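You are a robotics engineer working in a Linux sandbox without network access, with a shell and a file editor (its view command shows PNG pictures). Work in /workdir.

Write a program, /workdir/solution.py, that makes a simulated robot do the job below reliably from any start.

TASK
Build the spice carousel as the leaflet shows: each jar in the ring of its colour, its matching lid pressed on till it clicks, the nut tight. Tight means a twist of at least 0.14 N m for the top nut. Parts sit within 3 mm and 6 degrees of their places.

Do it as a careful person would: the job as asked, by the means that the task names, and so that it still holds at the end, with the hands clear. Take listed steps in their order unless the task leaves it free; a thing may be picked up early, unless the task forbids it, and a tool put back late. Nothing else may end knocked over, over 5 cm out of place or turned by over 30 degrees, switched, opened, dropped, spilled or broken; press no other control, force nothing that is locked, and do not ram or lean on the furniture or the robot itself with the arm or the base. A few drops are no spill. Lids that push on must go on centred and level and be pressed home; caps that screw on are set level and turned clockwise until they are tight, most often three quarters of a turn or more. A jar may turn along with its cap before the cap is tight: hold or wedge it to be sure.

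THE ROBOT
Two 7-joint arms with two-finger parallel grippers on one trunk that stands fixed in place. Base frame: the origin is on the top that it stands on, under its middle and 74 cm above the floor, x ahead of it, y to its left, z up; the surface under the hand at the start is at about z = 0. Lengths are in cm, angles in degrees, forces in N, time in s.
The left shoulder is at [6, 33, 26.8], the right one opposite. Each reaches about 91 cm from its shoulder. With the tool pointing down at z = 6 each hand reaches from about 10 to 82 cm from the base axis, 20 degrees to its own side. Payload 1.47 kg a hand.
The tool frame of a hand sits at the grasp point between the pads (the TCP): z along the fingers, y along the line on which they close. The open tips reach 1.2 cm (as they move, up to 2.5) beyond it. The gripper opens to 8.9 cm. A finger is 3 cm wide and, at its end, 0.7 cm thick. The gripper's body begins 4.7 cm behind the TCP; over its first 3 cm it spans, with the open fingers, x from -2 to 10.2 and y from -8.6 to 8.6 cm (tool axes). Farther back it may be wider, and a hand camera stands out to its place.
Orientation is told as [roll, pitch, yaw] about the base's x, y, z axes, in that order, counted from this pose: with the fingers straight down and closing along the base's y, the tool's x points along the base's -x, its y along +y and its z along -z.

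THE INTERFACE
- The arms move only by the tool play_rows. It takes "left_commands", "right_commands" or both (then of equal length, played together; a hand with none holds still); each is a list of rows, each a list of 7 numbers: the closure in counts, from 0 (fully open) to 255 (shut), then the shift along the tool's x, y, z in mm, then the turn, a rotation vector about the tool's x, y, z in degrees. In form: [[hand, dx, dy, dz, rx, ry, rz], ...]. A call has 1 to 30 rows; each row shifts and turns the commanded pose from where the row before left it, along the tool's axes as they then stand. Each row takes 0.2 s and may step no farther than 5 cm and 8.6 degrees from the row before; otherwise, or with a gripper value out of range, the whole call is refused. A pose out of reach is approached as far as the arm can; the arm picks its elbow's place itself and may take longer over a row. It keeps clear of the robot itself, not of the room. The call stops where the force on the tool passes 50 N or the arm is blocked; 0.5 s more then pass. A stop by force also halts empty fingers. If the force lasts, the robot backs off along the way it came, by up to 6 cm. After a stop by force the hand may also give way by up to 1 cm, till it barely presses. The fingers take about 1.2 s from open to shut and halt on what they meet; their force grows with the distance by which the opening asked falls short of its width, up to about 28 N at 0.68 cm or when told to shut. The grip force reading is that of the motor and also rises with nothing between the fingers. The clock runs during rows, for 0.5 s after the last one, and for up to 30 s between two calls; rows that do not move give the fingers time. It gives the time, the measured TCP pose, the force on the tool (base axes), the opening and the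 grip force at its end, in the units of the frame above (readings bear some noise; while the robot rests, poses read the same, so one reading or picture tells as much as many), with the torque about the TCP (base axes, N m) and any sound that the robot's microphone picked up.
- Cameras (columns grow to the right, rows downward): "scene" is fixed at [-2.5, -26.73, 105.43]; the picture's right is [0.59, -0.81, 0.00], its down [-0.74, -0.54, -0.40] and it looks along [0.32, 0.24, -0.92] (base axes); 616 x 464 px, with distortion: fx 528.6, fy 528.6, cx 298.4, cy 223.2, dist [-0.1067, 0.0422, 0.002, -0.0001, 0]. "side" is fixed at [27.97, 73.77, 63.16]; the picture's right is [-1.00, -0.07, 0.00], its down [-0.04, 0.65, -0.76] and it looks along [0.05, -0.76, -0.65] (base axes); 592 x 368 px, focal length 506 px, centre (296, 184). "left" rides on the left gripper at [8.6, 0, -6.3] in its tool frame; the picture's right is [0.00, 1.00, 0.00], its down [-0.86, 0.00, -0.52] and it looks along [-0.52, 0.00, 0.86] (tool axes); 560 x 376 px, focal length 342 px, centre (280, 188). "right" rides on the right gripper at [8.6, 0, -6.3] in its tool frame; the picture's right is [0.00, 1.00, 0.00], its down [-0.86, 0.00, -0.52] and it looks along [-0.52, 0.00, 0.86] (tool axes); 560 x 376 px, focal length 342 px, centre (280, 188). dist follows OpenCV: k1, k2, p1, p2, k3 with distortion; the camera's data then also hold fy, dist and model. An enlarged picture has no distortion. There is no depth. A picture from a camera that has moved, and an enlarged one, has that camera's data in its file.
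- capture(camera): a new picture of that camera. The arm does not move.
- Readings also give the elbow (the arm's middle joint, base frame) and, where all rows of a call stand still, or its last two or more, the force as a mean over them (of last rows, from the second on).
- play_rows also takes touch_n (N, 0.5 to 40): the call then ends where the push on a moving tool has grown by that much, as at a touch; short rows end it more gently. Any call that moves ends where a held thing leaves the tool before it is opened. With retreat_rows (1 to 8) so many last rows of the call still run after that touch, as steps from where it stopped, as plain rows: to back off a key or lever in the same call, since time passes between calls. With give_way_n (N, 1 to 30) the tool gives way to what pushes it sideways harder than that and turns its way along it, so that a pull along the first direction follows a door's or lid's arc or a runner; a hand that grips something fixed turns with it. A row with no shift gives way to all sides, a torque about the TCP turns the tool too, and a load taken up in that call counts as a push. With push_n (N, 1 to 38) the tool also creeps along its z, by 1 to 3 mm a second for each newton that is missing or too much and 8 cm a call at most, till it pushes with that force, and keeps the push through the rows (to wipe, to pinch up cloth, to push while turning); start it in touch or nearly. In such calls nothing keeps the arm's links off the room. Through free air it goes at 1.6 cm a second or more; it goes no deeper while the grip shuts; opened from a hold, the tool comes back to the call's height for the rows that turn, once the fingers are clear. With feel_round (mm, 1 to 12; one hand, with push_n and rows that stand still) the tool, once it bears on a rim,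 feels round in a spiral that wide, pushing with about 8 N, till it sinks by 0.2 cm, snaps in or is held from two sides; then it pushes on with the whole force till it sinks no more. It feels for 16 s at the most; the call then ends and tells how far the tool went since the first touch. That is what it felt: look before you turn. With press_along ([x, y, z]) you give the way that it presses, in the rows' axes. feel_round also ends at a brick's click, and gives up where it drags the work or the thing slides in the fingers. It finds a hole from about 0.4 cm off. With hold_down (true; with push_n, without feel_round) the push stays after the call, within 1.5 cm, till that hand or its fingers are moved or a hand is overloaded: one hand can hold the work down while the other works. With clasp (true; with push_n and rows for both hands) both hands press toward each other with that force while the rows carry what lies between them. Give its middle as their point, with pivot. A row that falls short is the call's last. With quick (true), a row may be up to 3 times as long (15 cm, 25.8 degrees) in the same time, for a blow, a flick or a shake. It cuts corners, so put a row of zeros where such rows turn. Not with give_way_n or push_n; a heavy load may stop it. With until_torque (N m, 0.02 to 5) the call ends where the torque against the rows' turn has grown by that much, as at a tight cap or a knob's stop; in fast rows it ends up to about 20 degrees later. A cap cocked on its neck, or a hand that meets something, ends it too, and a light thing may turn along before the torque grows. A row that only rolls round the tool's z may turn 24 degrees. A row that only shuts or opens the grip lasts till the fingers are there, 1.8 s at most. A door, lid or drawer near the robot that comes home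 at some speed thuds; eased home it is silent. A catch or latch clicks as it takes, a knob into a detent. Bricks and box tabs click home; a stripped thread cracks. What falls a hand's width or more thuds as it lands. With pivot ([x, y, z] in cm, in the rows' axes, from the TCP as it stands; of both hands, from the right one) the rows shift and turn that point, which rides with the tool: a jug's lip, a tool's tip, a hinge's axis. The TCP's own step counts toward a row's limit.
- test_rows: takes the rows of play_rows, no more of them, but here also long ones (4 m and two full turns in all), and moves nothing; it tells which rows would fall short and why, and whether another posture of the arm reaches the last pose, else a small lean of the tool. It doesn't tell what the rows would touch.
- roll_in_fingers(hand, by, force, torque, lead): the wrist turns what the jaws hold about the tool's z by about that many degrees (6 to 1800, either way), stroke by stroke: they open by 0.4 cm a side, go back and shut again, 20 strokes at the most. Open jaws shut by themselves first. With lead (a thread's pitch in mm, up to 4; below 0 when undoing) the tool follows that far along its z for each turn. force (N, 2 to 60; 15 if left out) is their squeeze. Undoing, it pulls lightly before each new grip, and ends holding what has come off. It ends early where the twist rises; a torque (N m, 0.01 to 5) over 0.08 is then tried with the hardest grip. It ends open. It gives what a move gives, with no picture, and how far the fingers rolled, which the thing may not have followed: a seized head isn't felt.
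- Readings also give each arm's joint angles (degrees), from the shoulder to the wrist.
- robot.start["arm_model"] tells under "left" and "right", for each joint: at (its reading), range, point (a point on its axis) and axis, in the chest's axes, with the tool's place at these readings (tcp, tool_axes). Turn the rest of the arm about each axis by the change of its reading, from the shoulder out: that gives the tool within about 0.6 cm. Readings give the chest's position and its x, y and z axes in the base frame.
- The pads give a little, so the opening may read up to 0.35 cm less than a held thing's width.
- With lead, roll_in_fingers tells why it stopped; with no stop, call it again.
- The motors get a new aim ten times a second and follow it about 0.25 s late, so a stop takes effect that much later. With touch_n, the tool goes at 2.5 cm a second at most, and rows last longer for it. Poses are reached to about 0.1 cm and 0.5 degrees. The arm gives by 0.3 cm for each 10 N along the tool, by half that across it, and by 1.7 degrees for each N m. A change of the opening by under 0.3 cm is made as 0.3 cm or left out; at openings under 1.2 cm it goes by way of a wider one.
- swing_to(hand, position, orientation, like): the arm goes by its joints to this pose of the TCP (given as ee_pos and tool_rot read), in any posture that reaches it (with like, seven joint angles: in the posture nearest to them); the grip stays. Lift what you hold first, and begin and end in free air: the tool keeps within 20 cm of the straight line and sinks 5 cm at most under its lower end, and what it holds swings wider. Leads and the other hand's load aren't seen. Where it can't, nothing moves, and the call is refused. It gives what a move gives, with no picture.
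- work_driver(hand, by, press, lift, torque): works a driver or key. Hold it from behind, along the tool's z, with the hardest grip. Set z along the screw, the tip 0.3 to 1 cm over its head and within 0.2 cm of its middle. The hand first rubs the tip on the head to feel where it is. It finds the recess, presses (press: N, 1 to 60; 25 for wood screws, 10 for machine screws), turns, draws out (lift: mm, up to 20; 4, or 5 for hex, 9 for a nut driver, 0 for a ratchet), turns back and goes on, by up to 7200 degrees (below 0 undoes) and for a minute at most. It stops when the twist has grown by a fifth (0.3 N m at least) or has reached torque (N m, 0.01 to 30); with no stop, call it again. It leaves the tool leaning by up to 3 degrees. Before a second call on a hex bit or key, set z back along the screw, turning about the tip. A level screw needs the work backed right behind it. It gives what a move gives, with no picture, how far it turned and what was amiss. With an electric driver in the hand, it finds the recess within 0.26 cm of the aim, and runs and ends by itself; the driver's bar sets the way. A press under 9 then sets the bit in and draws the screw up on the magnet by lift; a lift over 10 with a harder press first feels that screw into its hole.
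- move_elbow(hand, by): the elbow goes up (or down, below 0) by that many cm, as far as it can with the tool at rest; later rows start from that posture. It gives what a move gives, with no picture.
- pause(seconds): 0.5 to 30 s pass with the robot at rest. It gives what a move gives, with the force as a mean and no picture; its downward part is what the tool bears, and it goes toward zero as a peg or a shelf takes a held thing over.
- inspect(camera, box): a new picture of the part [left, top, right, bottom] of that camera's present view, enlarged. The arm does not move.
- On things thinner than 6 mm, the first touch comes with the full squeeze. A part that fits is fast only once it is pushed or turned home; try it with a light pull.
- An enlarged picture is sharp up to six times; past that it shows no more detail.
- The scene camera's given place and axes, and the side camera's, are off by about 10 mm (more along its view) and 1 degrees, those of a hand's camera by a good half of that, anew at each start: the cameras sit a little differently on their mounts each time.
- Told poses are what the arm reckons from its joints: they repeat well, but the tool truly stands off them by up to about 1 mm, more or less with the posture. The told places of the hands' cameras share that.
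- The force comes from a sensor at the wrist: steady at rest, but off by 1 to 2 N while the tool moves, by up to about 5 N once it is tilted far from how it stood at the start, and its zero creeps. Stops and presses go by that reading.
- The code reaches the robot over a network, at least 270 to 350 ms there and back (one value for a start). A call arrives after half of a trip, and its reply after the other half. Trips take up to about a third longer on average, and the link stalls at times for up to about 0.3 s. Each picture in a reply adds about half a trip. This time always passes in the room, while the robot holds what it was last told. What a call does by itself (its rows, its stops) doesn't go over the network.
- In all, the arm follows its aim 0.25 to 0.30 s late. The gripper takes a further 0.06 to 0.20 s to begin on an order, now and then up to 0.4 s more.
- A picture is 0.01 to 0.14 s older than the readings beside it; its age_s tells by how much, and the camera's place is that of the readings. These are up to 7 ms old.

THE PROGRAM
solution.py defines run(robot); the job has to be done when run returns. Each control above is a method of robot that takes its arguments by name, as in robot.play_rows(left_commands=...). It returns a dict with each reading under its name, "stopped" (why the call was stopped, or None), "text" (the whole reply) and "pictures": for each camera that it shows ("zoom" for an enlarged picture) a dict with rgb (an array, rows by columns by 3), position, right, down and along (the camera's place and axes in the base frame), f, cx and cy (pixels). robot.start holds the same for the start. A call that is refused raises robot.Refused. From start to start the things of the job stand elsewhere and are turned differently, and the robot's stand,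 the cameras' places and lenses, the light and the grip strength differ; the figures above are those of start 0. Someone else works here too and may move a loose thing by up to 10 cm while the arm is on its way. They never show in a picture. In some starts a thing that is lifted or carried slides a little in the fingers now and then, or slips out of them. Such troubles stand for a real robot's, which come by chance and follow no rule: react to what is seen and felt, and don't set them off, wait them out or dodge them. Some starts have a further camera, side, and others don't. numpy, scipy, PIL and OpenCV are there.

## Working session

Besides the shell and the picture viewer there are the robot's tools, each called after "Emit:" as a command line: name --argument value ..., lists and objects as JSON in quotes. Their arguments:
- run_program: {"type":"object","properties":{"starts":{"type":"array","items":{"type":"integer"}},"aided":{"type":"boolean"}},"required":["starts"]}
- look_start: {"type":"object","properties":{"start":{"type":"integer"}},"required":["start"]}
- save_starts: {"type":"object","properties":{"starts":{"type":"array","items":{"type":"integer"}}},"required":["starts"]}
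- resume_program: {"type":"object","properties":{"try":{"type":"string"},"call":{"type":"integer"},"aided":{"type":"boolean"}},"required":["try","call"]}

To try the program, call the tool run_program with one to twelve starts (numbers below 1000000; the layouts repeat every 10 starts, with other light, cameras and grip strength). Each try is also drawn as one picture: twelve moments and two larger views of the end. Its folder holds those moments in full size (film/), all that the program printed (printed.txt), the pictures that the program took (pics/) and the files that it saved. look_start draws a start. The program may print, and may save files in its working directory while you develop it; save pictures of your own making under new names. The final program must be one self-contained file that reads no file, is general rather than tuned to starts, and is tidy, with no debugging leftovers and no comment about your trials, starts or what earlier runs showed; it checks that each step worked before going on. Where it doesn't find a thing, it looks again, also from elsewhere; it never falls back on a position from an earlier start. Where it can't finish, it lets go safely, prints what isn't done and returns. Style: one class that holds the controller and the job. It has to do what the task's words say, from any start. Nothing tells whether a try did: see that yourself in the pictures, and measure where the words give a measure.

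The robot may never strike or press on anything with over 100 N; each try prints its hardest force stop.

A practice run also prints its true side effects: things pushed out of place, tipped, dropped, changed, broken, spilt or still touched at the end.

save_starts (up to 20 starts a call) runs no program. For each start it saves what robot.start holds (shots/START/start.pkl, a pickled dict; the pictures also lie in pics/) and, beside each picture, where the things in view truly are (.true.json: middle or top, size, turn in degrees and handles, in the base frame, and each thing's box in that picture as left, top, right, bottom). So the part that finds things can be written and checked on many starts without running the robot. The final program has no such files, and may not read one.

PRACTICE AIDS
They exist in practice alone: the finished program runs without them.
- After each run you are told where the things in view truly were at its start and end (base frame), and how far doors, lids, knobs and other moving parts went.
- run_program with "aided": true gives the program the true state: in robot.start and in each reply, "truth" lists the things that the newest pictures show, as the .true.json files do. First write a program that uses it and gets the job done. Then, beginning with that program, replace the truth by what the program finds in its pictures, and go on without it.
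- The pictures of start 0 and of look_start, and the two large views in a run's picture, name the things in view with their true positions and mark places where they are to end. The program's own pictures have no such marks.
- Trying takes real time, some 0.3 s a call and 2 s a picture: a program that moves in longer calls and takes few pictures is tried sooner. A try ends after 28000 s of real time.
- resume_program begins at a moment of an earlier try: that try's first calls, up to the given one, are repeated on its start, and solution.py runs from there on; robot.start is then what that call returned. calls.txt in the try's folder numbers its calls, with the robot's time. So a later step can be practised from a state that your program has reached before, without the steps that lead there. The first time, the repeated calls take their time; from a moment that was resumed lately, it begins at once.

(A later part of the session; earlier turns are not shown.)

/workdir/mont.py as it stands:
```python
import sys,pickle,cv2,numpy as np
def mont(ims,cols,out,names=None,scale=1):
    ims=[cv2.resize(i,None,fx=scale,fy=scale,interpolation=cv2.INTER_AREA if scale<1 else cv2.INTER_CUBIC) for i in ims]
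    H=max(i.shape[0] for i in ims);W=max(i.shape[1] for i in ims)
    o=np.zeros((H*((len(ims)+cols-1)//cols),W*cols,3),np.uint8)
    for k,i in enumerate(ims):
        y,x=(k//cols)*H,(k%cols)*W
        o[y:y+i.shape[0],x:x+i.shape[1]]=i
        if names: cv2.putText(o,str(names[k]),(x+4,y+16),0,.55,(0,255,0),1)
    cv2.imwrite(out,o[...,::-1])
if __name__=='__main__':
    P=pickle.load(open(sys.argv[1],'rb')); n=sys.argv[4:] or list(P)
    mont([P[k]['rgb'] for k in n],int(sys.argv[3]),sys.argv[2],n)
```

View /workdir/view/a.png

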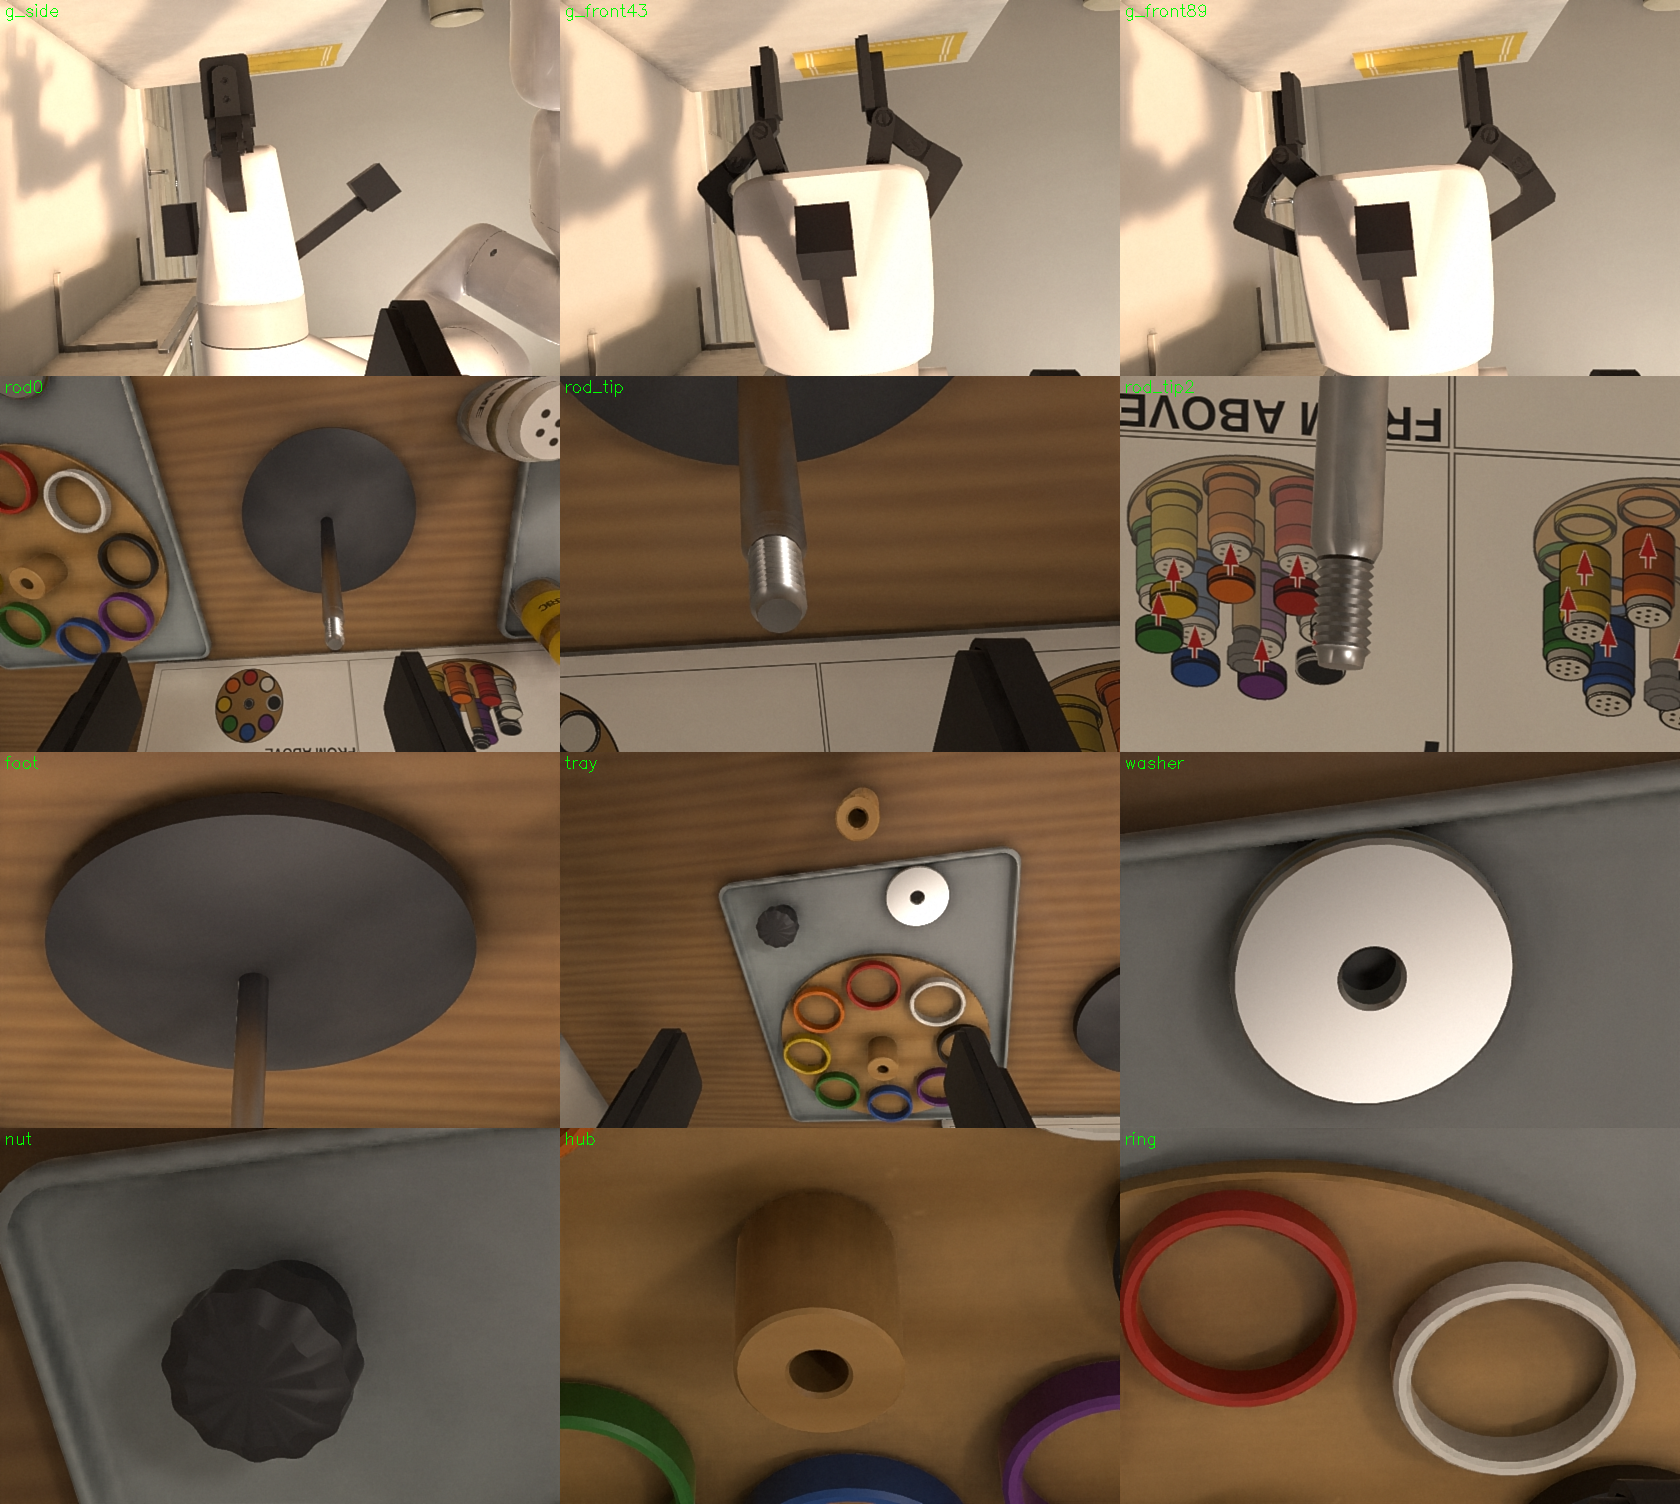

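View /workdir/view/b.png

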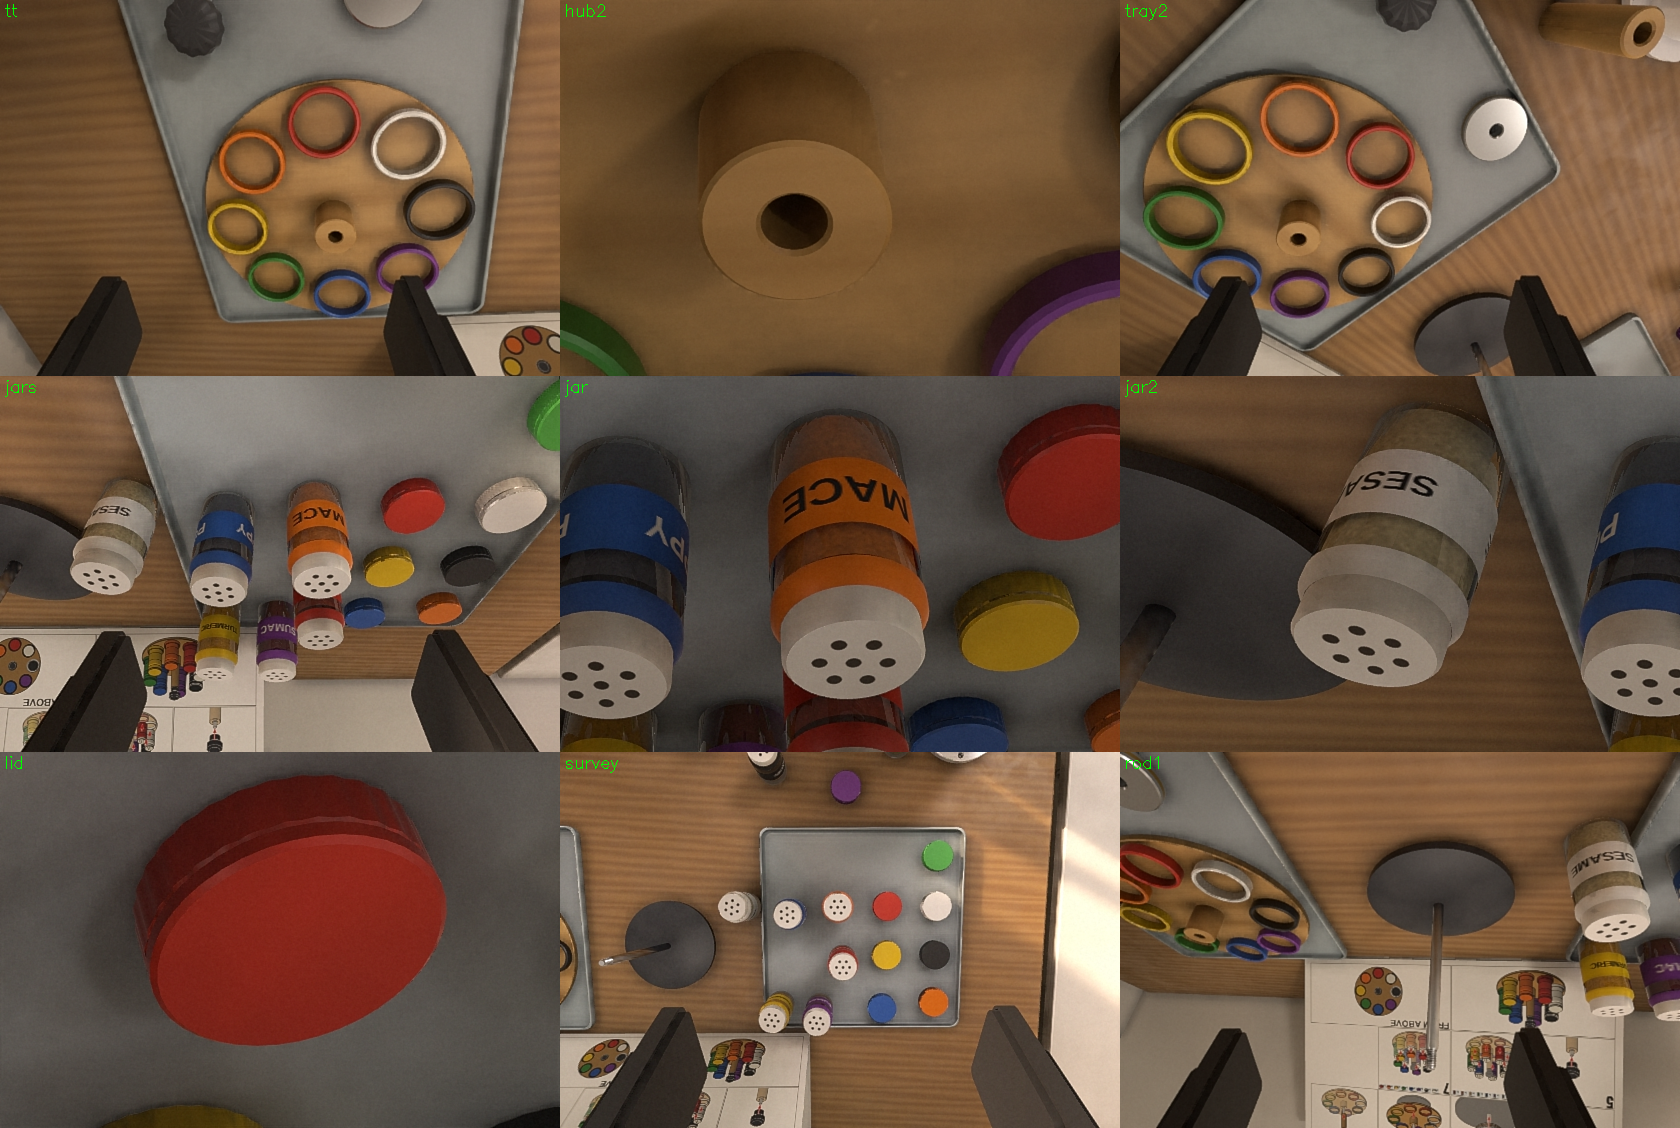

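View /workdir/view/side1.png

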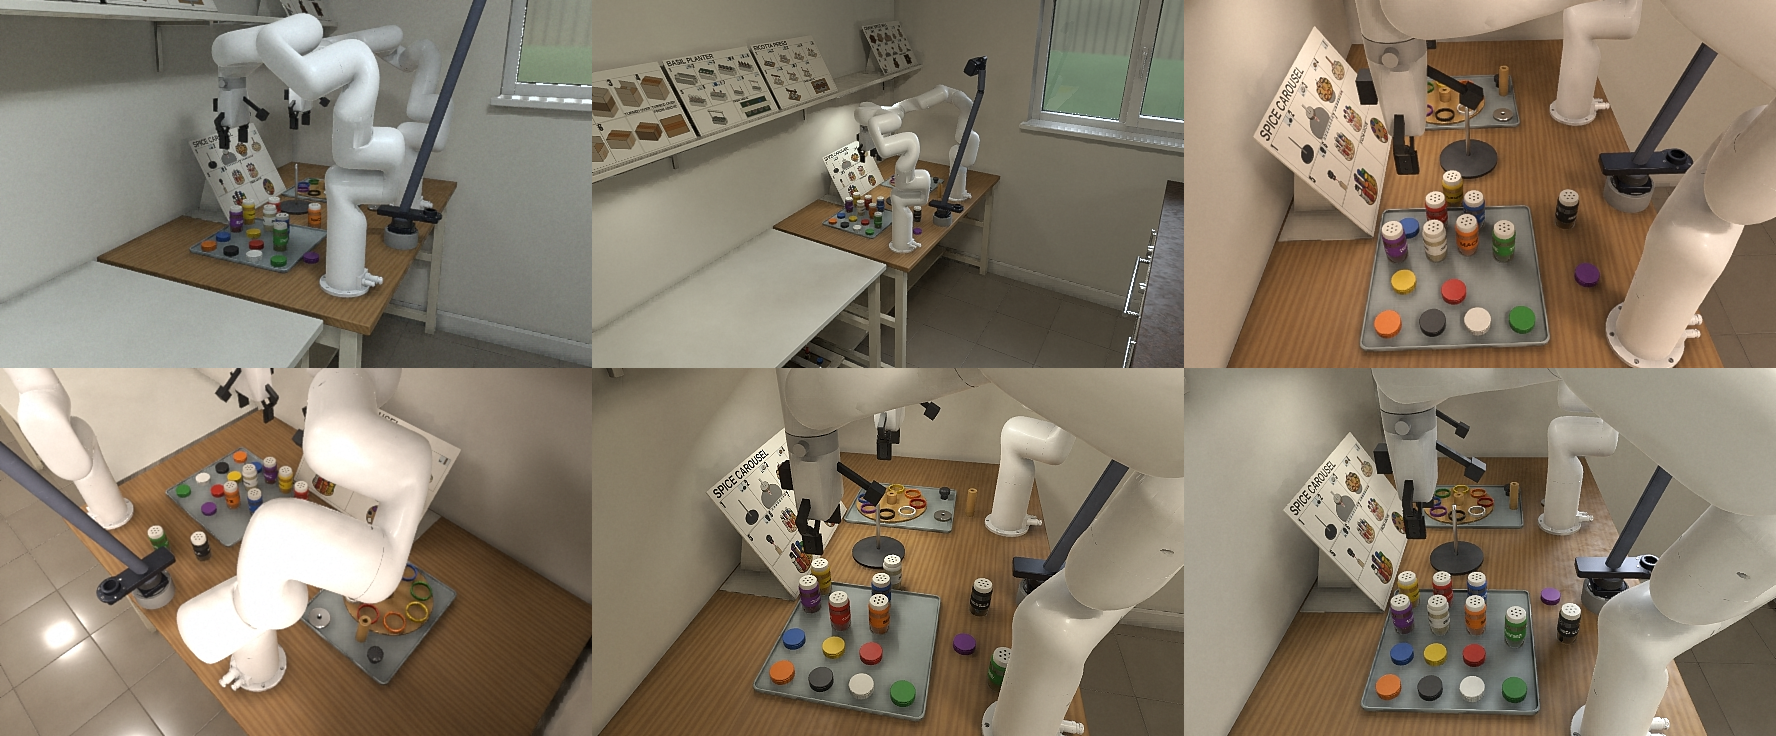

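```bash
cd /workdir; cat > ctl.py <<'EOF'
import numpy as np, cv2, pickle, time
from scipy.spatial.transform import Rotation as Rot
R0=np.diag([-1.,1.,-1.])
def rot(rpy): return Rot.from_euler('xyz',rpy,degrees=True).as_matrix()@R0
PICS={}
class C:
    def __init__(s,robot):
        s.r=robot; s.last=robot.start; s.grip={'left':0,'right':0}; s.yaw={'left':0,'right':0}
        for h in s.grip:
            s.grip[h]=int(np.clip((8.88-s.last[h+'_opening'])/8.88*255+(30 if s.last[h+'_gripper_force']>10 else 0),0,255))
            y=s.last[h+'_tool_rot'][2]
            s.yaw[h]=(y+90)%360-90 if h=='left' else (y+270)%360-270
    def pose(s,h):
        r=list(s.last[h+'_tool_rot']); r[2]=s.yaw[h]+(r[2]-s.yaw[h]+180)%360-180
        return np.array(s.last[h+'_ee_pos'],float),np.array(r,float)
    def rows(s,h,pts,step=4.,ang=7.):
        p0,r0=s.pose(h); out=[]
        for p,r in pts:
            p=np.array(p,float); r=np.array(r,float)
            n=max(1,int(np.ceil(max(np.linalg.norm(p-p0)/step,np.linalg.norm(r-r0)/ang))))
            for i in range(n):
                Ra=rot(r0+(r-r0)*i/n); Rb=rot(r0+(r-r0)*(i+1)/n)
                out.append([s.grip[h]]+[float(x) for x in Ra.T@(p-p0)/n*10]+[float(x) for x in Rot.from_matrix(Ra.T@Rb).as_rotvec(degrees=True)])
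            p0,r0=p,r
        return out
    def go(s,h,p,rpy=None,step=4.,ang=7.,**kw):
        if rpy is None: rpy=s.pose(h)[1]
        rows=s.rows(h,[(p,rpy)],step,ang); y0=s.pose(h)[1][2]
        for i in range(0,len(rows),30):
            s.last=s.r.play_rows(**{h+'_commands':rows[i:i+30]},**kw)
            s.yaw[h]=y0+(rpy[2]-y0)*min(1,(i+30)/len(rows))
            s.say(h,'go')
            if s.last['stopped']: break
        return s.last
    def say(s,h,tag):
        r=s.last
        extra=[l for l in r['text'].split('\n') if not l.startswith(('left_','right_','chest','time_s')) and 'joints allow' not in l]
        print(tag,r['time_s'],h,r[h+'_ee_pos'],r[h+'_tool_rot'],'F',r[h+'_ft_force'],'T',r[h+'_ft_torque'],'op',r[h+'_opening'],r[h+'_gripper_force'],'J',[round(j) for j in r[h+'_joint angles']],extra)
    def test(s,h,pts):
        return s.r.test_rows(**{h+'_commands':s.rows(h,pts,30,40)})
    def setgrip(s,h,g):
        s.grip[h]=int(g)
        s.last=s.r.play_rows(**{h+'_commands':[[int(g),0,0,0,0,0,0]]}); s.say(h,'grip'); return s.last
    def open(s,h,w): return s.setgrip(h,np.clip(round((8.9-w)/8.9*255),0,255))
    def shot(c,name,cam,box=None):
        r=c.r.capture(camera=cam) if box is None else c.r.inspect(camera=cam,box=box)
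        p=r['pictures'][cam if box is None else 'zoom']
        PICS[name]=dict(p,cam=cam,truth=r.get('truth'),state={k:v for k,v in c.last.items() if k not in('pictures','text')})
        return r
    def zoom(c,name,cam,X,half):
        if cam in ('left','right'):
            R=rot(c.last[cam+'_tool_rot']); P=np.array(c.last[cam+'_ee_pos']); H,W=376,560
            p=dict(position=P+R@[8.6,0,-6.3],right=R@[0,1,0],down=R@[-.857,0,-.516],along=R@[-.516,0,.857],f=341.7,cx=280,cy=188)
        else:
            if cam not in c.r.start.get('pictures',{}): p=c.r.capture(camera=cam)['pictures'][cam]
            else: p=c.r.start['pictures'][cam]
            H,W=p['rgb'].shape[:2]
        u,v,z=proj(p,X); hh=min(half*p['f']/z,H/2); hw=hh*W/H
        u=np.clip(u,hw,W-hw); v=np.clip(v,hh,H-hh)
        return c.shot(name,cam,[int(u-hw),int(v-hh),int(u+hw),int(v+hh)])
    def truth(c,*names):
        r=c.r.capture(camera='scene'); T=r['truth']; T=T['things'] if isinstance(T,dict) else T
        T={t['name']:t for t in T}
        for n in names: print('   TRUE',n,{k:v for k,v in T.get(n,{}).items() if k not in('name','box')})
        return T
def proj(p,X):
    d=np.array(X)-p['position']; z=d@p['along']
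    return p['cx']+p['f']*(d@p['right'])/z,p['cy']+p['f']*(d@p['down'])/z,z
def dump(): pickle.dump(PICS,open('pics.pkl','wb'))
EOF
cat ctl.py > solution.py; cat >> solution.py <<'EOF'
def run(robot):
    c=C(robot)
    print(robot.start['truth'])
    t=time.time()
    for y in (0,60,120,180,240):
        r=c.test('left',[([9.4,23.6,25],[0,0,y]),([9.4,23.6,8.5],[0,0,y])]); print(y,r,time.time()-t)
    c.go('left',[25,50,35],[0,0,60])
    for y in (90,0,-60,-120,-180):
        r=c.test('right',[([25,0,30],[0,0,y]),([9.4,23.6,25],[0,0,y]),([9.4,23.6,8.5],[0,0,y])]); print(y,r['text'],time.time()-t)
    # views of the turntable for geometry
    def look(h,name,X,dist,yaw,tilt,half):
        R=rot([0,tilt,yaw]); P=np.array(X)-dist*(R@[-.516,0,.857])-R@[8.6,0,-6.3]
        c.go(h,P,[0,tilt,yaw]); c.go(h,P,[0,tilt,yaw]); c.zoom(name,h,X,half); 
    X=[41.4,-38,2.4]
    for k,(d,y,tl) in enumerate([(32,-10,20),(32,-70,5),(32,-130,20),(32,-190,0),(26,-190,31),(45,-100,25)]):
        look('right','tt%d'%k,X,d,y,tl,13)
        c.zoom('hub%d'%k,'right',X,3)
        c.zoom('ringw%d'%k,'right',[35.4,-32,2.4],3.6)
    for k,(d,y,tl) in enumerate([(28,-130,25),(22,-90,-10),(20,-60,-25)]):
        look('right','wa%d'%k,[24.8,-33.3,1],d,y,tl,3.3)
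        c.zoom('nut%d'%k,'right',[25.4,-45.5,2.2],3)
        c.zoom('sl%d'%k,'right',[16.9,-37,4.2],5.5)
    c.go('right',[33,-25,32],[0,0,-60])
    for k,(d,y,tl) in enumerate([(30,0,-30),(32,-60,0),(36,-120,20)]):
        look('right','foot%d'%k,[39.9,-11.7,8 if k else 12],d,y,tl,14)
        c.zoom('tip%d'%k,'right',[39.9,-11.7,16],1.5)
        c.zoom('jar%d'%k,'right',[34.8,7.9,5],6)
        c.shot('full%d'%k,'right')
    dump()
EOF
```

```text
(no output)
```

Emit:
run_program --starts '[0]' --aided true

```text
start 0: the program ran to its end; ended at 72 s after 75 calls; force stops 0; side effects: none; picture: runs/004_start0/film.png
truly, at the start (base frame, cm): carousel foot middle [39.9, -11.7, 8.4], turned -7.0 degrees; thrust washer middle [24.8, -33.3, 0.9], turned 152.0 degrees; spice turntable middle [41.4, -38.0, 2.4], turned -90.0 degrees; bamboo sleeve middle [16.9, -37.0, 4.2], turned 164.0 degrees; cayenne jar middle [42.0, 15.4, 4.4], turned 90.0 degrees; mace jar middle [33.8, 14.7, 4.4], turned -90.0 degrees; turmeric jar middle [49.5, 5.5, 4.4], turned -97.0 degrees; thyme jar middle [9.4, 23.6, 4.0], turned -93.0 degrees; poppy jar middle [34.8, 7.9, 4.4], turned 1.0 degrees; sumac jar middle [49.9, 11.7, 4.4], turned 83.0 degrees; nigella jar middle [13.3, 4.9, 4.0], turned -7.0 degrees; sesame jar middle [33.8, 0.4, 4.0], turned 113.0 degrees; top nut middle [25.4, -45.5, 2.2], turned -90.0 degrees; red jar lid middle [33.8, 22.3, 1.2], turned -90.0 degrees; orange jar lid middle [49.0, 29.9, 1.2], turned -90.0 degrees; yellow jar lid middle [41.4, 22.3, 1.2], turned -90.0 degrees
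truly, at the end (base frame, cm): carousel foot middle [39.9, -11.7, 8.4], turned -7.0 degrees; thrust washer middle [24.8, -33.3, 0.9], turned 152.0 degrees; spice turntable middle [41.4, -38.0, 2.4], turned -90.0 degrees; bamboo sleeve middle [16.9, -37.0, 4.2], turned 164.0 degrees; cayenne jar middle [42.0, 15.4, 4.4], turned 90.0 degrees; mace jar middle [33.8, 14.7, 4.4], turned -90.0 degrees; turmeric jar middle [49.5, 5.5, 4.4], turned -97.0 degrees; thyme jar middle [9.4, 23.6, 4.0], turned -93.0 degrees; poppy jar middle [34.8, 7.9, 4.4], turned 1.0 degrees; sumac jar middle [49.9, 11.7, 4.4], turned 83.0 degrees; nigella jar middle [13.3, 4.9, 4.0], turned -7.0 degrees; sesame jar middle [33.8, 0.4, 4.0], turned 113.0 degrees; top nut middle [25.4, -45.5, 2.2], turned -90.0 degrees; red jar lid middle [33.8, 22.3, 1.2], turned -90.0 degrees; orange jar lid middle [49.0, 29.9, 1.2], turned -90.0 degrees; yellow jar lid middle [41.4, 22.3, 1.2], turned -90.0 degrees
.32, -37.3, 18.62] [-0.1, 31.3, 169.7] F [-0.1, -0.4, -0.1] T [0.04, 0.0, 0.02] op 8.88 0.1 J [2, -54, -16, 176, -28, 27, 21] []
go 29.9 right [37.41, -37.24, 18.56] [-0.2, 31.0, 169.8] F [0.1, 0.2, -0.1] T [-0.04, -0.01, -0.04] op 8.88 0.0 J [3, -54, -16, 176, -28, 27, 21] []
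go 34.9 right [41.39, -38.38, 37.81] [-0.3, 25.1, -99.9] F [1.0, 0.4, -0.1] T [-0.04, 0.14, 0.05] op 8.88 0.0 J [59, -50, -53, 116, -15, 88, -66] []
go 36.0 right [41.39, -38.36, 37.8] [0.2, 24.7, -99.9] F [0.8, 0.4, 0.4] T [-0.07, 0.12, 0.05] op 8.88 0.1 J [59, -50, -52, 116, -16, 88, -66] []
go 39.7 right [23.37, -34.94, 19.51] [0.2, 25.3, -130.3] F [0.6, 0.1, 0.1] T [-0.01, 0.07, 0.02] op 8.88 0.0 J [5, -98, -40, 175, -22, 85, -47] []
go 40.8 right [23.39, -34.95, 19.53] [-0.3, 24.6, -129.7] F [0.7, 0.0, 0.0] T [-0.01, 0.08, 0.02] op 8.88 0.1 J [6, -97, -39, 174, -22, 84, -47] []
go 44.7 right [24.77, -28.35, 12.88] [-0.1, -10.1, -89.9] F [-0.3, 0.0, 0.2] T [0.01, -0.08, 0.0] op 8.88 0.1 J [44, -55, -22, 172, -28, 69, -46] []
go 45.8 right [24.85, -28.45, 12.9] [0.0, -9.9, -90.0] F [-0.7, 0.0, 0.3] T [0.01, -0.12, 0.01] op 8.88 0.2 J [43, -55, -22, 172, -28, 69, -47] []
go 49.3 right [21.66, -27.96, 10.06] [0.2, -25.0, -60.0] F [-0.7, 0.3, 0.0] T [-0.04, -0.1, 0.0] op 8.88 0.1 J [66, -63, -21, 181, -42, 78, -46] []
go 50.4 right [21.75, -28.02, 10.2] [0.1, -25.0, -60.1] F [-1.0, -0.5, 0.2] T [0.08, -0.15, 0.06] op 8.88 0.0 J [66, -63, -21, 181, -42, 78, -46] []
go 54.2 right [33.11, -24.99, 31.98] [-0.3, 0.0, -60.0] F [0.3, -0.1, -0.2] T [0.02, 0.03, -0.02] op 8.88 0.0 J [74, -52, -36, 133, -27, 93, -71] []
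go 57.1 right [24.26, -11.64, 25.36] [0.0, -30.5, -0.1] F [0.1, -0.3, -0.1] T [0.03, -0.01, 0.02] op 8.88 0.1 J [93, -55, -16, 158, -45, 77, -86] []
go 58.2 right [24.24, -11.69, 25.32] [0.3, -29.7, -0.3] F [-0.2, -0.2, -0.4] T [0.01, -0.07, -0.01] op 8.88 0.1 J [93, -56, -16, 158, -44, 77, -86] []
go 63.0 right [35.93, -4.89, 29.14] [0.1, -0.1, -60.2] F [-0.4, 0.0, 0.0] T [-0.01, -0.07, 0.0] op 8.88 0.1 J [88, -18, -39, 120, -12, 74, -67] []
go 64.2 right [35.88, -4.9, 29.13] [0.2, -0.1, -60.0] F [-0.2, -0.5, 0.0] T [0.05, -0.05, -0.01] op 8.88 0.0 J [88, -18, -39, 120, -12, 74, -67] []
go 69.0 right [40.51, -10.75, 34.42] [-0.4, 19.8, -119.7] F [0.2, 0.1, -0.7] T [0.0, 0.0, 0.0] op 8.88 0.1 J [70, -33, -33, 129, -11, 62, -18] []
go 70.2 right [40.36, -10.84, 34.52] [-0.2, 20.1, -120.1] F [0.6, -0.4, 0.2] T [0.03, 0.12, 0.04] op 8.88 0.0 J [69, -34, -32, 130, -11, 61, -18] []
```

```bash
cd /workdir; cut -c1-420 runs/004_start0/printed.txt | sed -n 2,24p;  python3 mont.py runs/004_start0/pics.pkl view/a.png 3 wa2 nut2 sl2 nut1 sl1 tip0 tip1 tip2 hub4 ringw4 ringw1 jar2
```

```text
0 {'stopped': None, 'text': "left hand would fall short: row 2, 3 (row 2: the arm would meet the robot's body; short by 5.0 cm and 0.0 degrees; no clear posture reaches the last pose from here)", 'left hand would fall short': "row 2, 3 (row 2: the arm would meet the robot's body; short by 5.0 cm and 0.0 degrees; no clear posture reaches the last pose from here)", 'truth': [{'name': 'carousel foot', 'centre': [39.9, -
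60 {'stopped': None, 'text': "left hand would fall short: row 2, 3 (row 2: the arm would meet the robot's body; short by 8.0 cm and 12.0 degrees; no clear posture reaches the last pose from here)", 'left hand would fall short': "row 2, 3 (row 2: the arm would meet the robot's body; short by 8.0 cm and 12.0 degrees; no clear posture reaches the last pose from here)", 'truth': [{'name': 'carousel foot', 'centre': [39.9
120 {'stopped': None, 'text': "left hand would fall short: row 4 (row 4: the arm would meet the robot's body; short by 15.2 cm and 0.0 degrees; no clear posture reaches the last pose from here; it does with the tool turned by [13.0, 8.0, 0.0] degrees about the base axes)", 'left hand would fall short': "row 4 (row 4: the arm would meet the robot's body; short by 15.2 cm and 0.0 degrees; no clear posture reaches the l
180 {'stopped': None, 'text': "left hand would fall short: row 5, 6 (row 5: the arm would meet the robot's body; short by 2.7 cm and 13.0 degrees; no clear posture reaches the last pose from here)", 'left hand would fall short': "row 5, 6 (row 5: the arm would meet the robot's body; short by 2.7 cm and 13.0 degrees; no clear posture reaches the last pose from here)", 'truth': [{'name': 'carousel foot', 'centre': [39.
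240 {'stopped': None, 'text': "left hand would fall short: row 6, 7 (row 6: the arm would meet the robot's body; short by 5.8 cm and 37.0 degrees; no clear posture reaches the last pose from here)", 'left hand would fall short': "row 6, 7 (row 6: the arm would meet the robot's body; short by 5.8 cm and 37.0 degrees; no clear posture reaches the last pose from here)", 'truth': [{'name': 'carousel foot', 'centre': [39.
go 4.2 left [24.86, 50.0, 35.0] [-0.2, 0.1, 60.3] F [-0.3, -0.1, 0.1] T [0.02, -0.05, -0.01] op 8.88 0.1 J [32, -66, -35, 130, -33, 108, -115] []
90 right hand would fall short: row 4, 5 (row 4: joint 1, 7 at its end (1 is at the shoulder); short by 11.5 cm and 0.0 degrees; no clear posture reaches the last pose from here; it does with the tool turned by [15.0, 0.0, 0.0] degrees about the base axes) 11.019091844558716
0 right hand would fall short: row 2, 3 (row 2: the arm would meet the other arm; short by 3.0 cm and 0.0 degrees; no clear posture reaches the last pose from here) 12.370070695877075
-60 right hand would fall short: row 3, 4 (row 3: the arm would meet the other arm; short by 3.3 cm and 0.0 degrees; no clear posture reaches the last pose from here) 13.518982172012329
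-120 right hand would fall short: row 4, 5 (row 4: the arm would meet the other arm; short by 4.2 cm and 0.0 degrees; no clear posture reaches the last pose from here) 15.193296432495117
-180 right hand would fall short: row 6, 7 (row 6: the arm would meet the other arm; short by 3.0 cm and 0.0 degrees; no clear posture reaches the last pose from here) 16.902387857437134
go 8.1 right [41.1, -38.03, 24.93] [0.1, 20.2, -10.3] F [0.3, 0.3, 0.4] T [-0.04, 0.02, 0.02] op 8.88 0.0 J [75, -27, -72, 117, -18, 92, -158] []
go 9.2 right [41.28, -37.92, 24.95] [-0.1, 20.2, -9.7] F [-0.3, 0.4, -0.1] T [-0.05, -0.04, 0.01] op 8.88 0.1 J [76, -26, -72, 117, -19, 92, -158] []
go 13.3 right [39.33, -32.29, 24.16] [0.3, 4.9, -70.1] F [-0.2, 0.0, -0.2] T [0.01, -0.03, -0.03] op 8.88 0.2 J [45, -35, -39, 139, -18, 71, -93] []
go 14.4 right [39.35, -32.34, 24.13] [0.3, 4.8, -70.0] F [0.6, 0.0, 0.2] T [0.0, 0.09, -0.01] op 8.88 0.1 J [45, -35, -40, 139, -18, 71, -93] []
go 18.6 right [41.52, -37.85, 24.93] [-0.1, 19.8, -130.1] F [0.4, 0.4, 0.0] T [-0.06, 0.06, -0.01] op 8.88 0.2 J [27, -38, -39, 144, -8, 56, -54] []
go 19.7 right [41.52, -37.84, 24.93] [-0.1, 19.8, -129.9] F [0.7, 0.4, 0.1] T [-0.07, 0.1, 0.0] op 8.88 0.1 J [27, -38, -39, 144, -8, 56, -54] []
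go 24.2 right [49.31, -39.39, 23.58] [-0.2, -0.2, 170.0] F [-0.2, 0.3, 0.3] T [-0.04, -0.04, -0.01] op 8.88 0.0 J [18, -7, -26, 122, -3, 64, 4] []
go 25.2 right [49.1, -39.29, 23.45] [0.2, 0.2, 170.2] F [-0.2, -0.3, 0.5] T [0.05, -0.04, 0.0] op 8.88 0.0 J [18, -7, -25, 123, -4, 63, 4] []
go 28.7 right [37.32, -37.3, 18.62] [-0.1, 31.3, 169.7] F [-0.1, -0.4, -0.1] T [0.04, 0.0, 0.02] op 8.88 0.1 J [2, -54, -16, 176, -28, 27, 21] []
go 29.9 right [37.41, -37.24, 18.56] [-0.2, 31.0, 169.8] F [0.1, 0.2, -0.1] T [-0.04, -0.01, -0.04] op 8.88 0.0 J [3, -54, -16, 176, -28, 27, 21] []
go 34.9 right [41.39, -38.38, 37.81] [-0.3, 25.1, -99.9] F [1.0, 0.4, -0.1] T [-0.04, 0.14, 0.05] op 8.88 0.0 J [59, -50, -53, 116, -15, 88, -66] []
go 36.0 right [41.39, -38.36, 37.8] [0.2, 24.7, -99.9] F [0.8, 0.4, 0.4] T [-0.07, 0.12, 0.05] op 8.88 0.1 J [59, -50, -52, 116, -16, 88, -66] []
```

View /workdir/view/a.png

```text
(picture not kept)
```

```bash
cd /workdir; cat > geo.py <<'EOF'
import numpy as np, cv2, pickle
from scipy.spatial.transform import Rotation as Rot
from scipy.optimize import least_squares
class View:
    def __init__(s,p):
        s.rgb=p['rgb']; s.lab=cv2.cvtColor(cv2.GaussianBlur(p['rgb'].astype(np.float32)/255,(0,0),0.7),cv2.COLOR_RGB2Lab)
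        A=np.array([p['right'],p['down'],p['along']]).T; u,_,vt=np.linalg.svd(A); s.A0=u@vt; s.c0=np.array(p['position'],float)
        s.f,s.cx,s.cy=p['f'],p['cx'],p['cy']; s.set(np.zeros(6))
    def set(s,k):
        s.c=s.c0+s.A0@k[:3]; s.A=s.A0@Rot.from_rotvec(k[3:6]).as_matrix(); return s
    def proj(s,X):
        q=(X-s.c)@s.A; return np.stack([s.cx-.5+s.f*q[...,0]/q[...,2],s.cy-.5+s.f*q[...,1]/q[...,2]],-1)
    def hit(s,uv,z):
        d=s.A@[(uv[0]+.5-s.cx)/s.f,(uv[1]+.5-s.cy)/s.f,1]; return s.c+d*(z-s.c[2])/d[2]
    def edges(s,uv,n,W):
        t=np.arange(-W-1,W+1.01,.5); tan=n[:,::-1]*[1,-1]; prof=0
        for o in(-1,0,1):
            P=(uv[:,None]+o*tan[:,None]+t[None,:,None]*n[:,None]).astype(np.float32)
            prof=prof+cv2.remap(s.lab,P[...,0],P[...,1],cv2.INTER_LINEAR,borderMode=cv2.BORDER_REPLICATE)/3
        g=np.linalg.norm(prof[:,2:]-prof[:,:-2],axis=2); t=t[1:-1]
        pk=(g[:,1:-1]>=g[:,2:])&(g[:,1:-1]>=g[:,:-2])
        i=np.argmax(pk*g[:,1:-1]*np.exp(-(t[1:-1]/W)**2),1)+1; r=np.arange(len(uv))
        a,b,c=g[r,i-1],g[r,i],g[r,i+1]
        off=t[i]+.25*(a-c)/np.minimum(a-2*b+c,-1e-6)
        H,Wd=s.rgb.shape[:2]
        ok=pk[r,i-1]&(b>1.2)&(uv[:,0]>3)&(uv[:,1]>3)&(uv[:,0]<Wd-4)&(uv[:,1]<H-4)
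        return uv+off[:,None]*n,ok
EOF
cat > m1.py <<'EOF'
from geo import *
from mont import mont
P=pickle.load(open('runs/004_start0/pics.pkl','rb'))
V=[View(P['tt%d'%k]) for k in range(6)]
a=np.linspace(0,2*np.pi,48,endpoint=False); U=np.c_[np.cos(a),np.sin(a),0*a]
def model(g,v,sel=None):
    x,y,yaw,Rp,ro,ri,zt,zb,rob,rib=g
    X=[];N=[];S=[]
    for k in range(8):
        c=np.array([x+Rp*np.cos(yaw+k*np.pi/4),y+Rp*np.sin(yaw+k*np.pi/4),0])
        for r,z,side in((ro,zt,-1),(rob,zb,1),(ri,zt,1),(rib,zb,-1)):
            p=c+r*U+[0,0,z]; d=v.c-p; d/=np.linalg.norm(d,axis=1)[:,None]
            X.append(p);N.append(U);S.append(side*(d*U).sum(1)>0.08)
    return np.vstack(X),np.vstack(N),np.concatenate(S)
g=np.array([41.4,-38,0,8.3,2.75,2.33,2.4,1.4,2.8,2.33]); k=np.zeros(6)
for it,W in enumerate([14,12,10,8,6,4,3,3,2,2,2]):
    obs=[]
    for v in V:
        v.set(k); X,N,S=model(g,v); idx=np.nonzero(S)[0]; uv=v.proj(X[idx]); t=v.proj(X[idx]+.01*np.cross(N[idx],[0,0,1]))-uv
        n=t[:,::-1]*[1,-1]; n/=np.linalg.norm(n,axis=1)[:,None]
        e,ok=v.edges(uv,n,W); obs.append((idx[ok],e[ok],n[ok]))
    def res(p):
        gg=g.copy(); gg[:len(p)-6]=p[6:]
        return np.concatenate([((v.set(p[:6]).proj(model(gg,v)[0][i])-e)*n).sum(1) for v,(i,e,n) in zip(V,obs)])
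    m=4 if it<4 else 10
    s=least_squares(res,np.r_[k,g[:m]],loss='cauchy',f_scale=W/4,x_scale='jac'); k=s.x[:6]; g[:m]=s.x[6:]
    print(W,k[:3].round(3),np.degrees(k[3:]).round(3),g.round(3),np.median(abs(s.fun)).round(3))
np.save('k0.npy',k)
ims=[]
for v,(i,e,n) in zip(V,obs):
    v.set(k); im=v.rgb.copy(); uv=v.proj(model(g,v)[0][i]); print(np.median(abs(((uv-e)*n).sum(1))))
    for p in uv.round().astype(int): cv2.circle(im,tuple(p),0,(0,255,255))
    ims.append(im)
mont(ims[1:3]+ims[4:6],2,'view/a.png')
EOF
python3 m1.py
```

```text
14 [ 0.376 -0.18  -1.506] [0.231 0.038 1.37 ] [ 4.1402e+01 -3.8030e+01 -2.0000e-02  8.6020e+00  2.7500e+00  2.3300e+00
  2.4000e+00  1.4000e+00  2.8000e+00  2.3300e+00] 3.153
12 [ 0.774 -0.662 -2.982] [-0.185 -0.188  0.263] [ 4.1360e+01 -3.8011e+01 -1.0000e-03  8.8120e+00  2.7500e+00  2.3300e+00
  2.4000e+00  1.4000e+00  2.8000e+00  2.3300e+00] 1.772
10 [ 0.663 -0.676 -2.948] [-0.168  0.034 -0.011] [ 4.1354e+01 -3.8005e+01  2.0000e-03  8.7530e+00  2.7500e+00  2.3300e+00
  2.4000e+00  1.4000e+00  2.8000e+00  2.3300e+00] 1.081
8 [ 0.621 -0.637 -2.953] [-0.109  0.096 -0.261] [ 4.1352e+01 -3.8004e+01  7.0000e-03  8.7430e+00  2.7500e+00  2.3300e+00
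  2.4000e+00  1.4000e+00  2.8000e+00  2.3300e+00] 0.95
6 [ 0.615 -0.572 -1.335] [ 0.02   0.062 -0.105] [ 4.1354e+01 -3.7999e+01  4.0000e-03  8.3500e+00  2.6180e+00  2.2510e+00
  2.1800e+00  1.1430e+00  2.5340e+00  2.3600e+00] 0.306
4 [ 0.612 -0.578 -1.294] [ 0.004  0.063 -0.086] [ 4.1355e+01 -3.7999e+01  4.0000e-03  8.3360e+00  2.6150e+00  2.2480e+00
  2.1890e+00  1.1370e+00  2.5330e+00  2.3410e+00] 0.264
3 [ 0.619 -0.578 -1.268] [-0.001  0.049 -0.065] [ 4.1357e+01 -3.8002e+01  3.0000e-03  8.3270e+00  2.6130e+00  2.2450e+00
  2.1960e+00  1.1660e+00  2.5470e+00  2.3170e+00] 0.214
3 [ 0.622 -0.577 -1.252] [-0.     0.043 -0.049] [ 4.1357e+01 -3.8003e+01  3.0000e-03  8.3230e+00  2.6130e+00  2.2440e+00
  2.1950e+00  1.1720e+00  2.5490e+00  2.3120e+00] 0.209
2 [ 0.625 -0.576 -1.24 ] [ 0.     0.037 -0.036] [ 4.1358e+01 -3.8004e+01  3.0000e-03  8.3180e+00  2.6120e+00  2.2420e+00
  2.1960e+00  1.1970e+00  2.5590e+00  2.2980e+00] 0.186
2 [ 0.624 -0.574 -1.234] [ 0.004  0.038 -0.041] [ 4.1358e+01 -3.8004e+01  3.0000e-03  8.3160e+00  2.6120e+00  2.2410e+00
  2.1950e+00  1.1970e+00  2.5590e+00  2.2960e+00] 0.185
2 [ 0.625 -0.573 -1.23 ] [ 0.005  0.036 -0.039] [ 4.1358e+01 -3.8004e+01  3.0000e-03  8.3150e+00  2.6120e+00  2.2410e+00
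  2.1950e+00  1.1980e+00  2.5590e+00  2.2960e+00] 0.183
0.18634890230737905
0.1504703961502776
0.1942113646682581
0.19035136189975016
0.1859554112763872
0.18450627353071425
```

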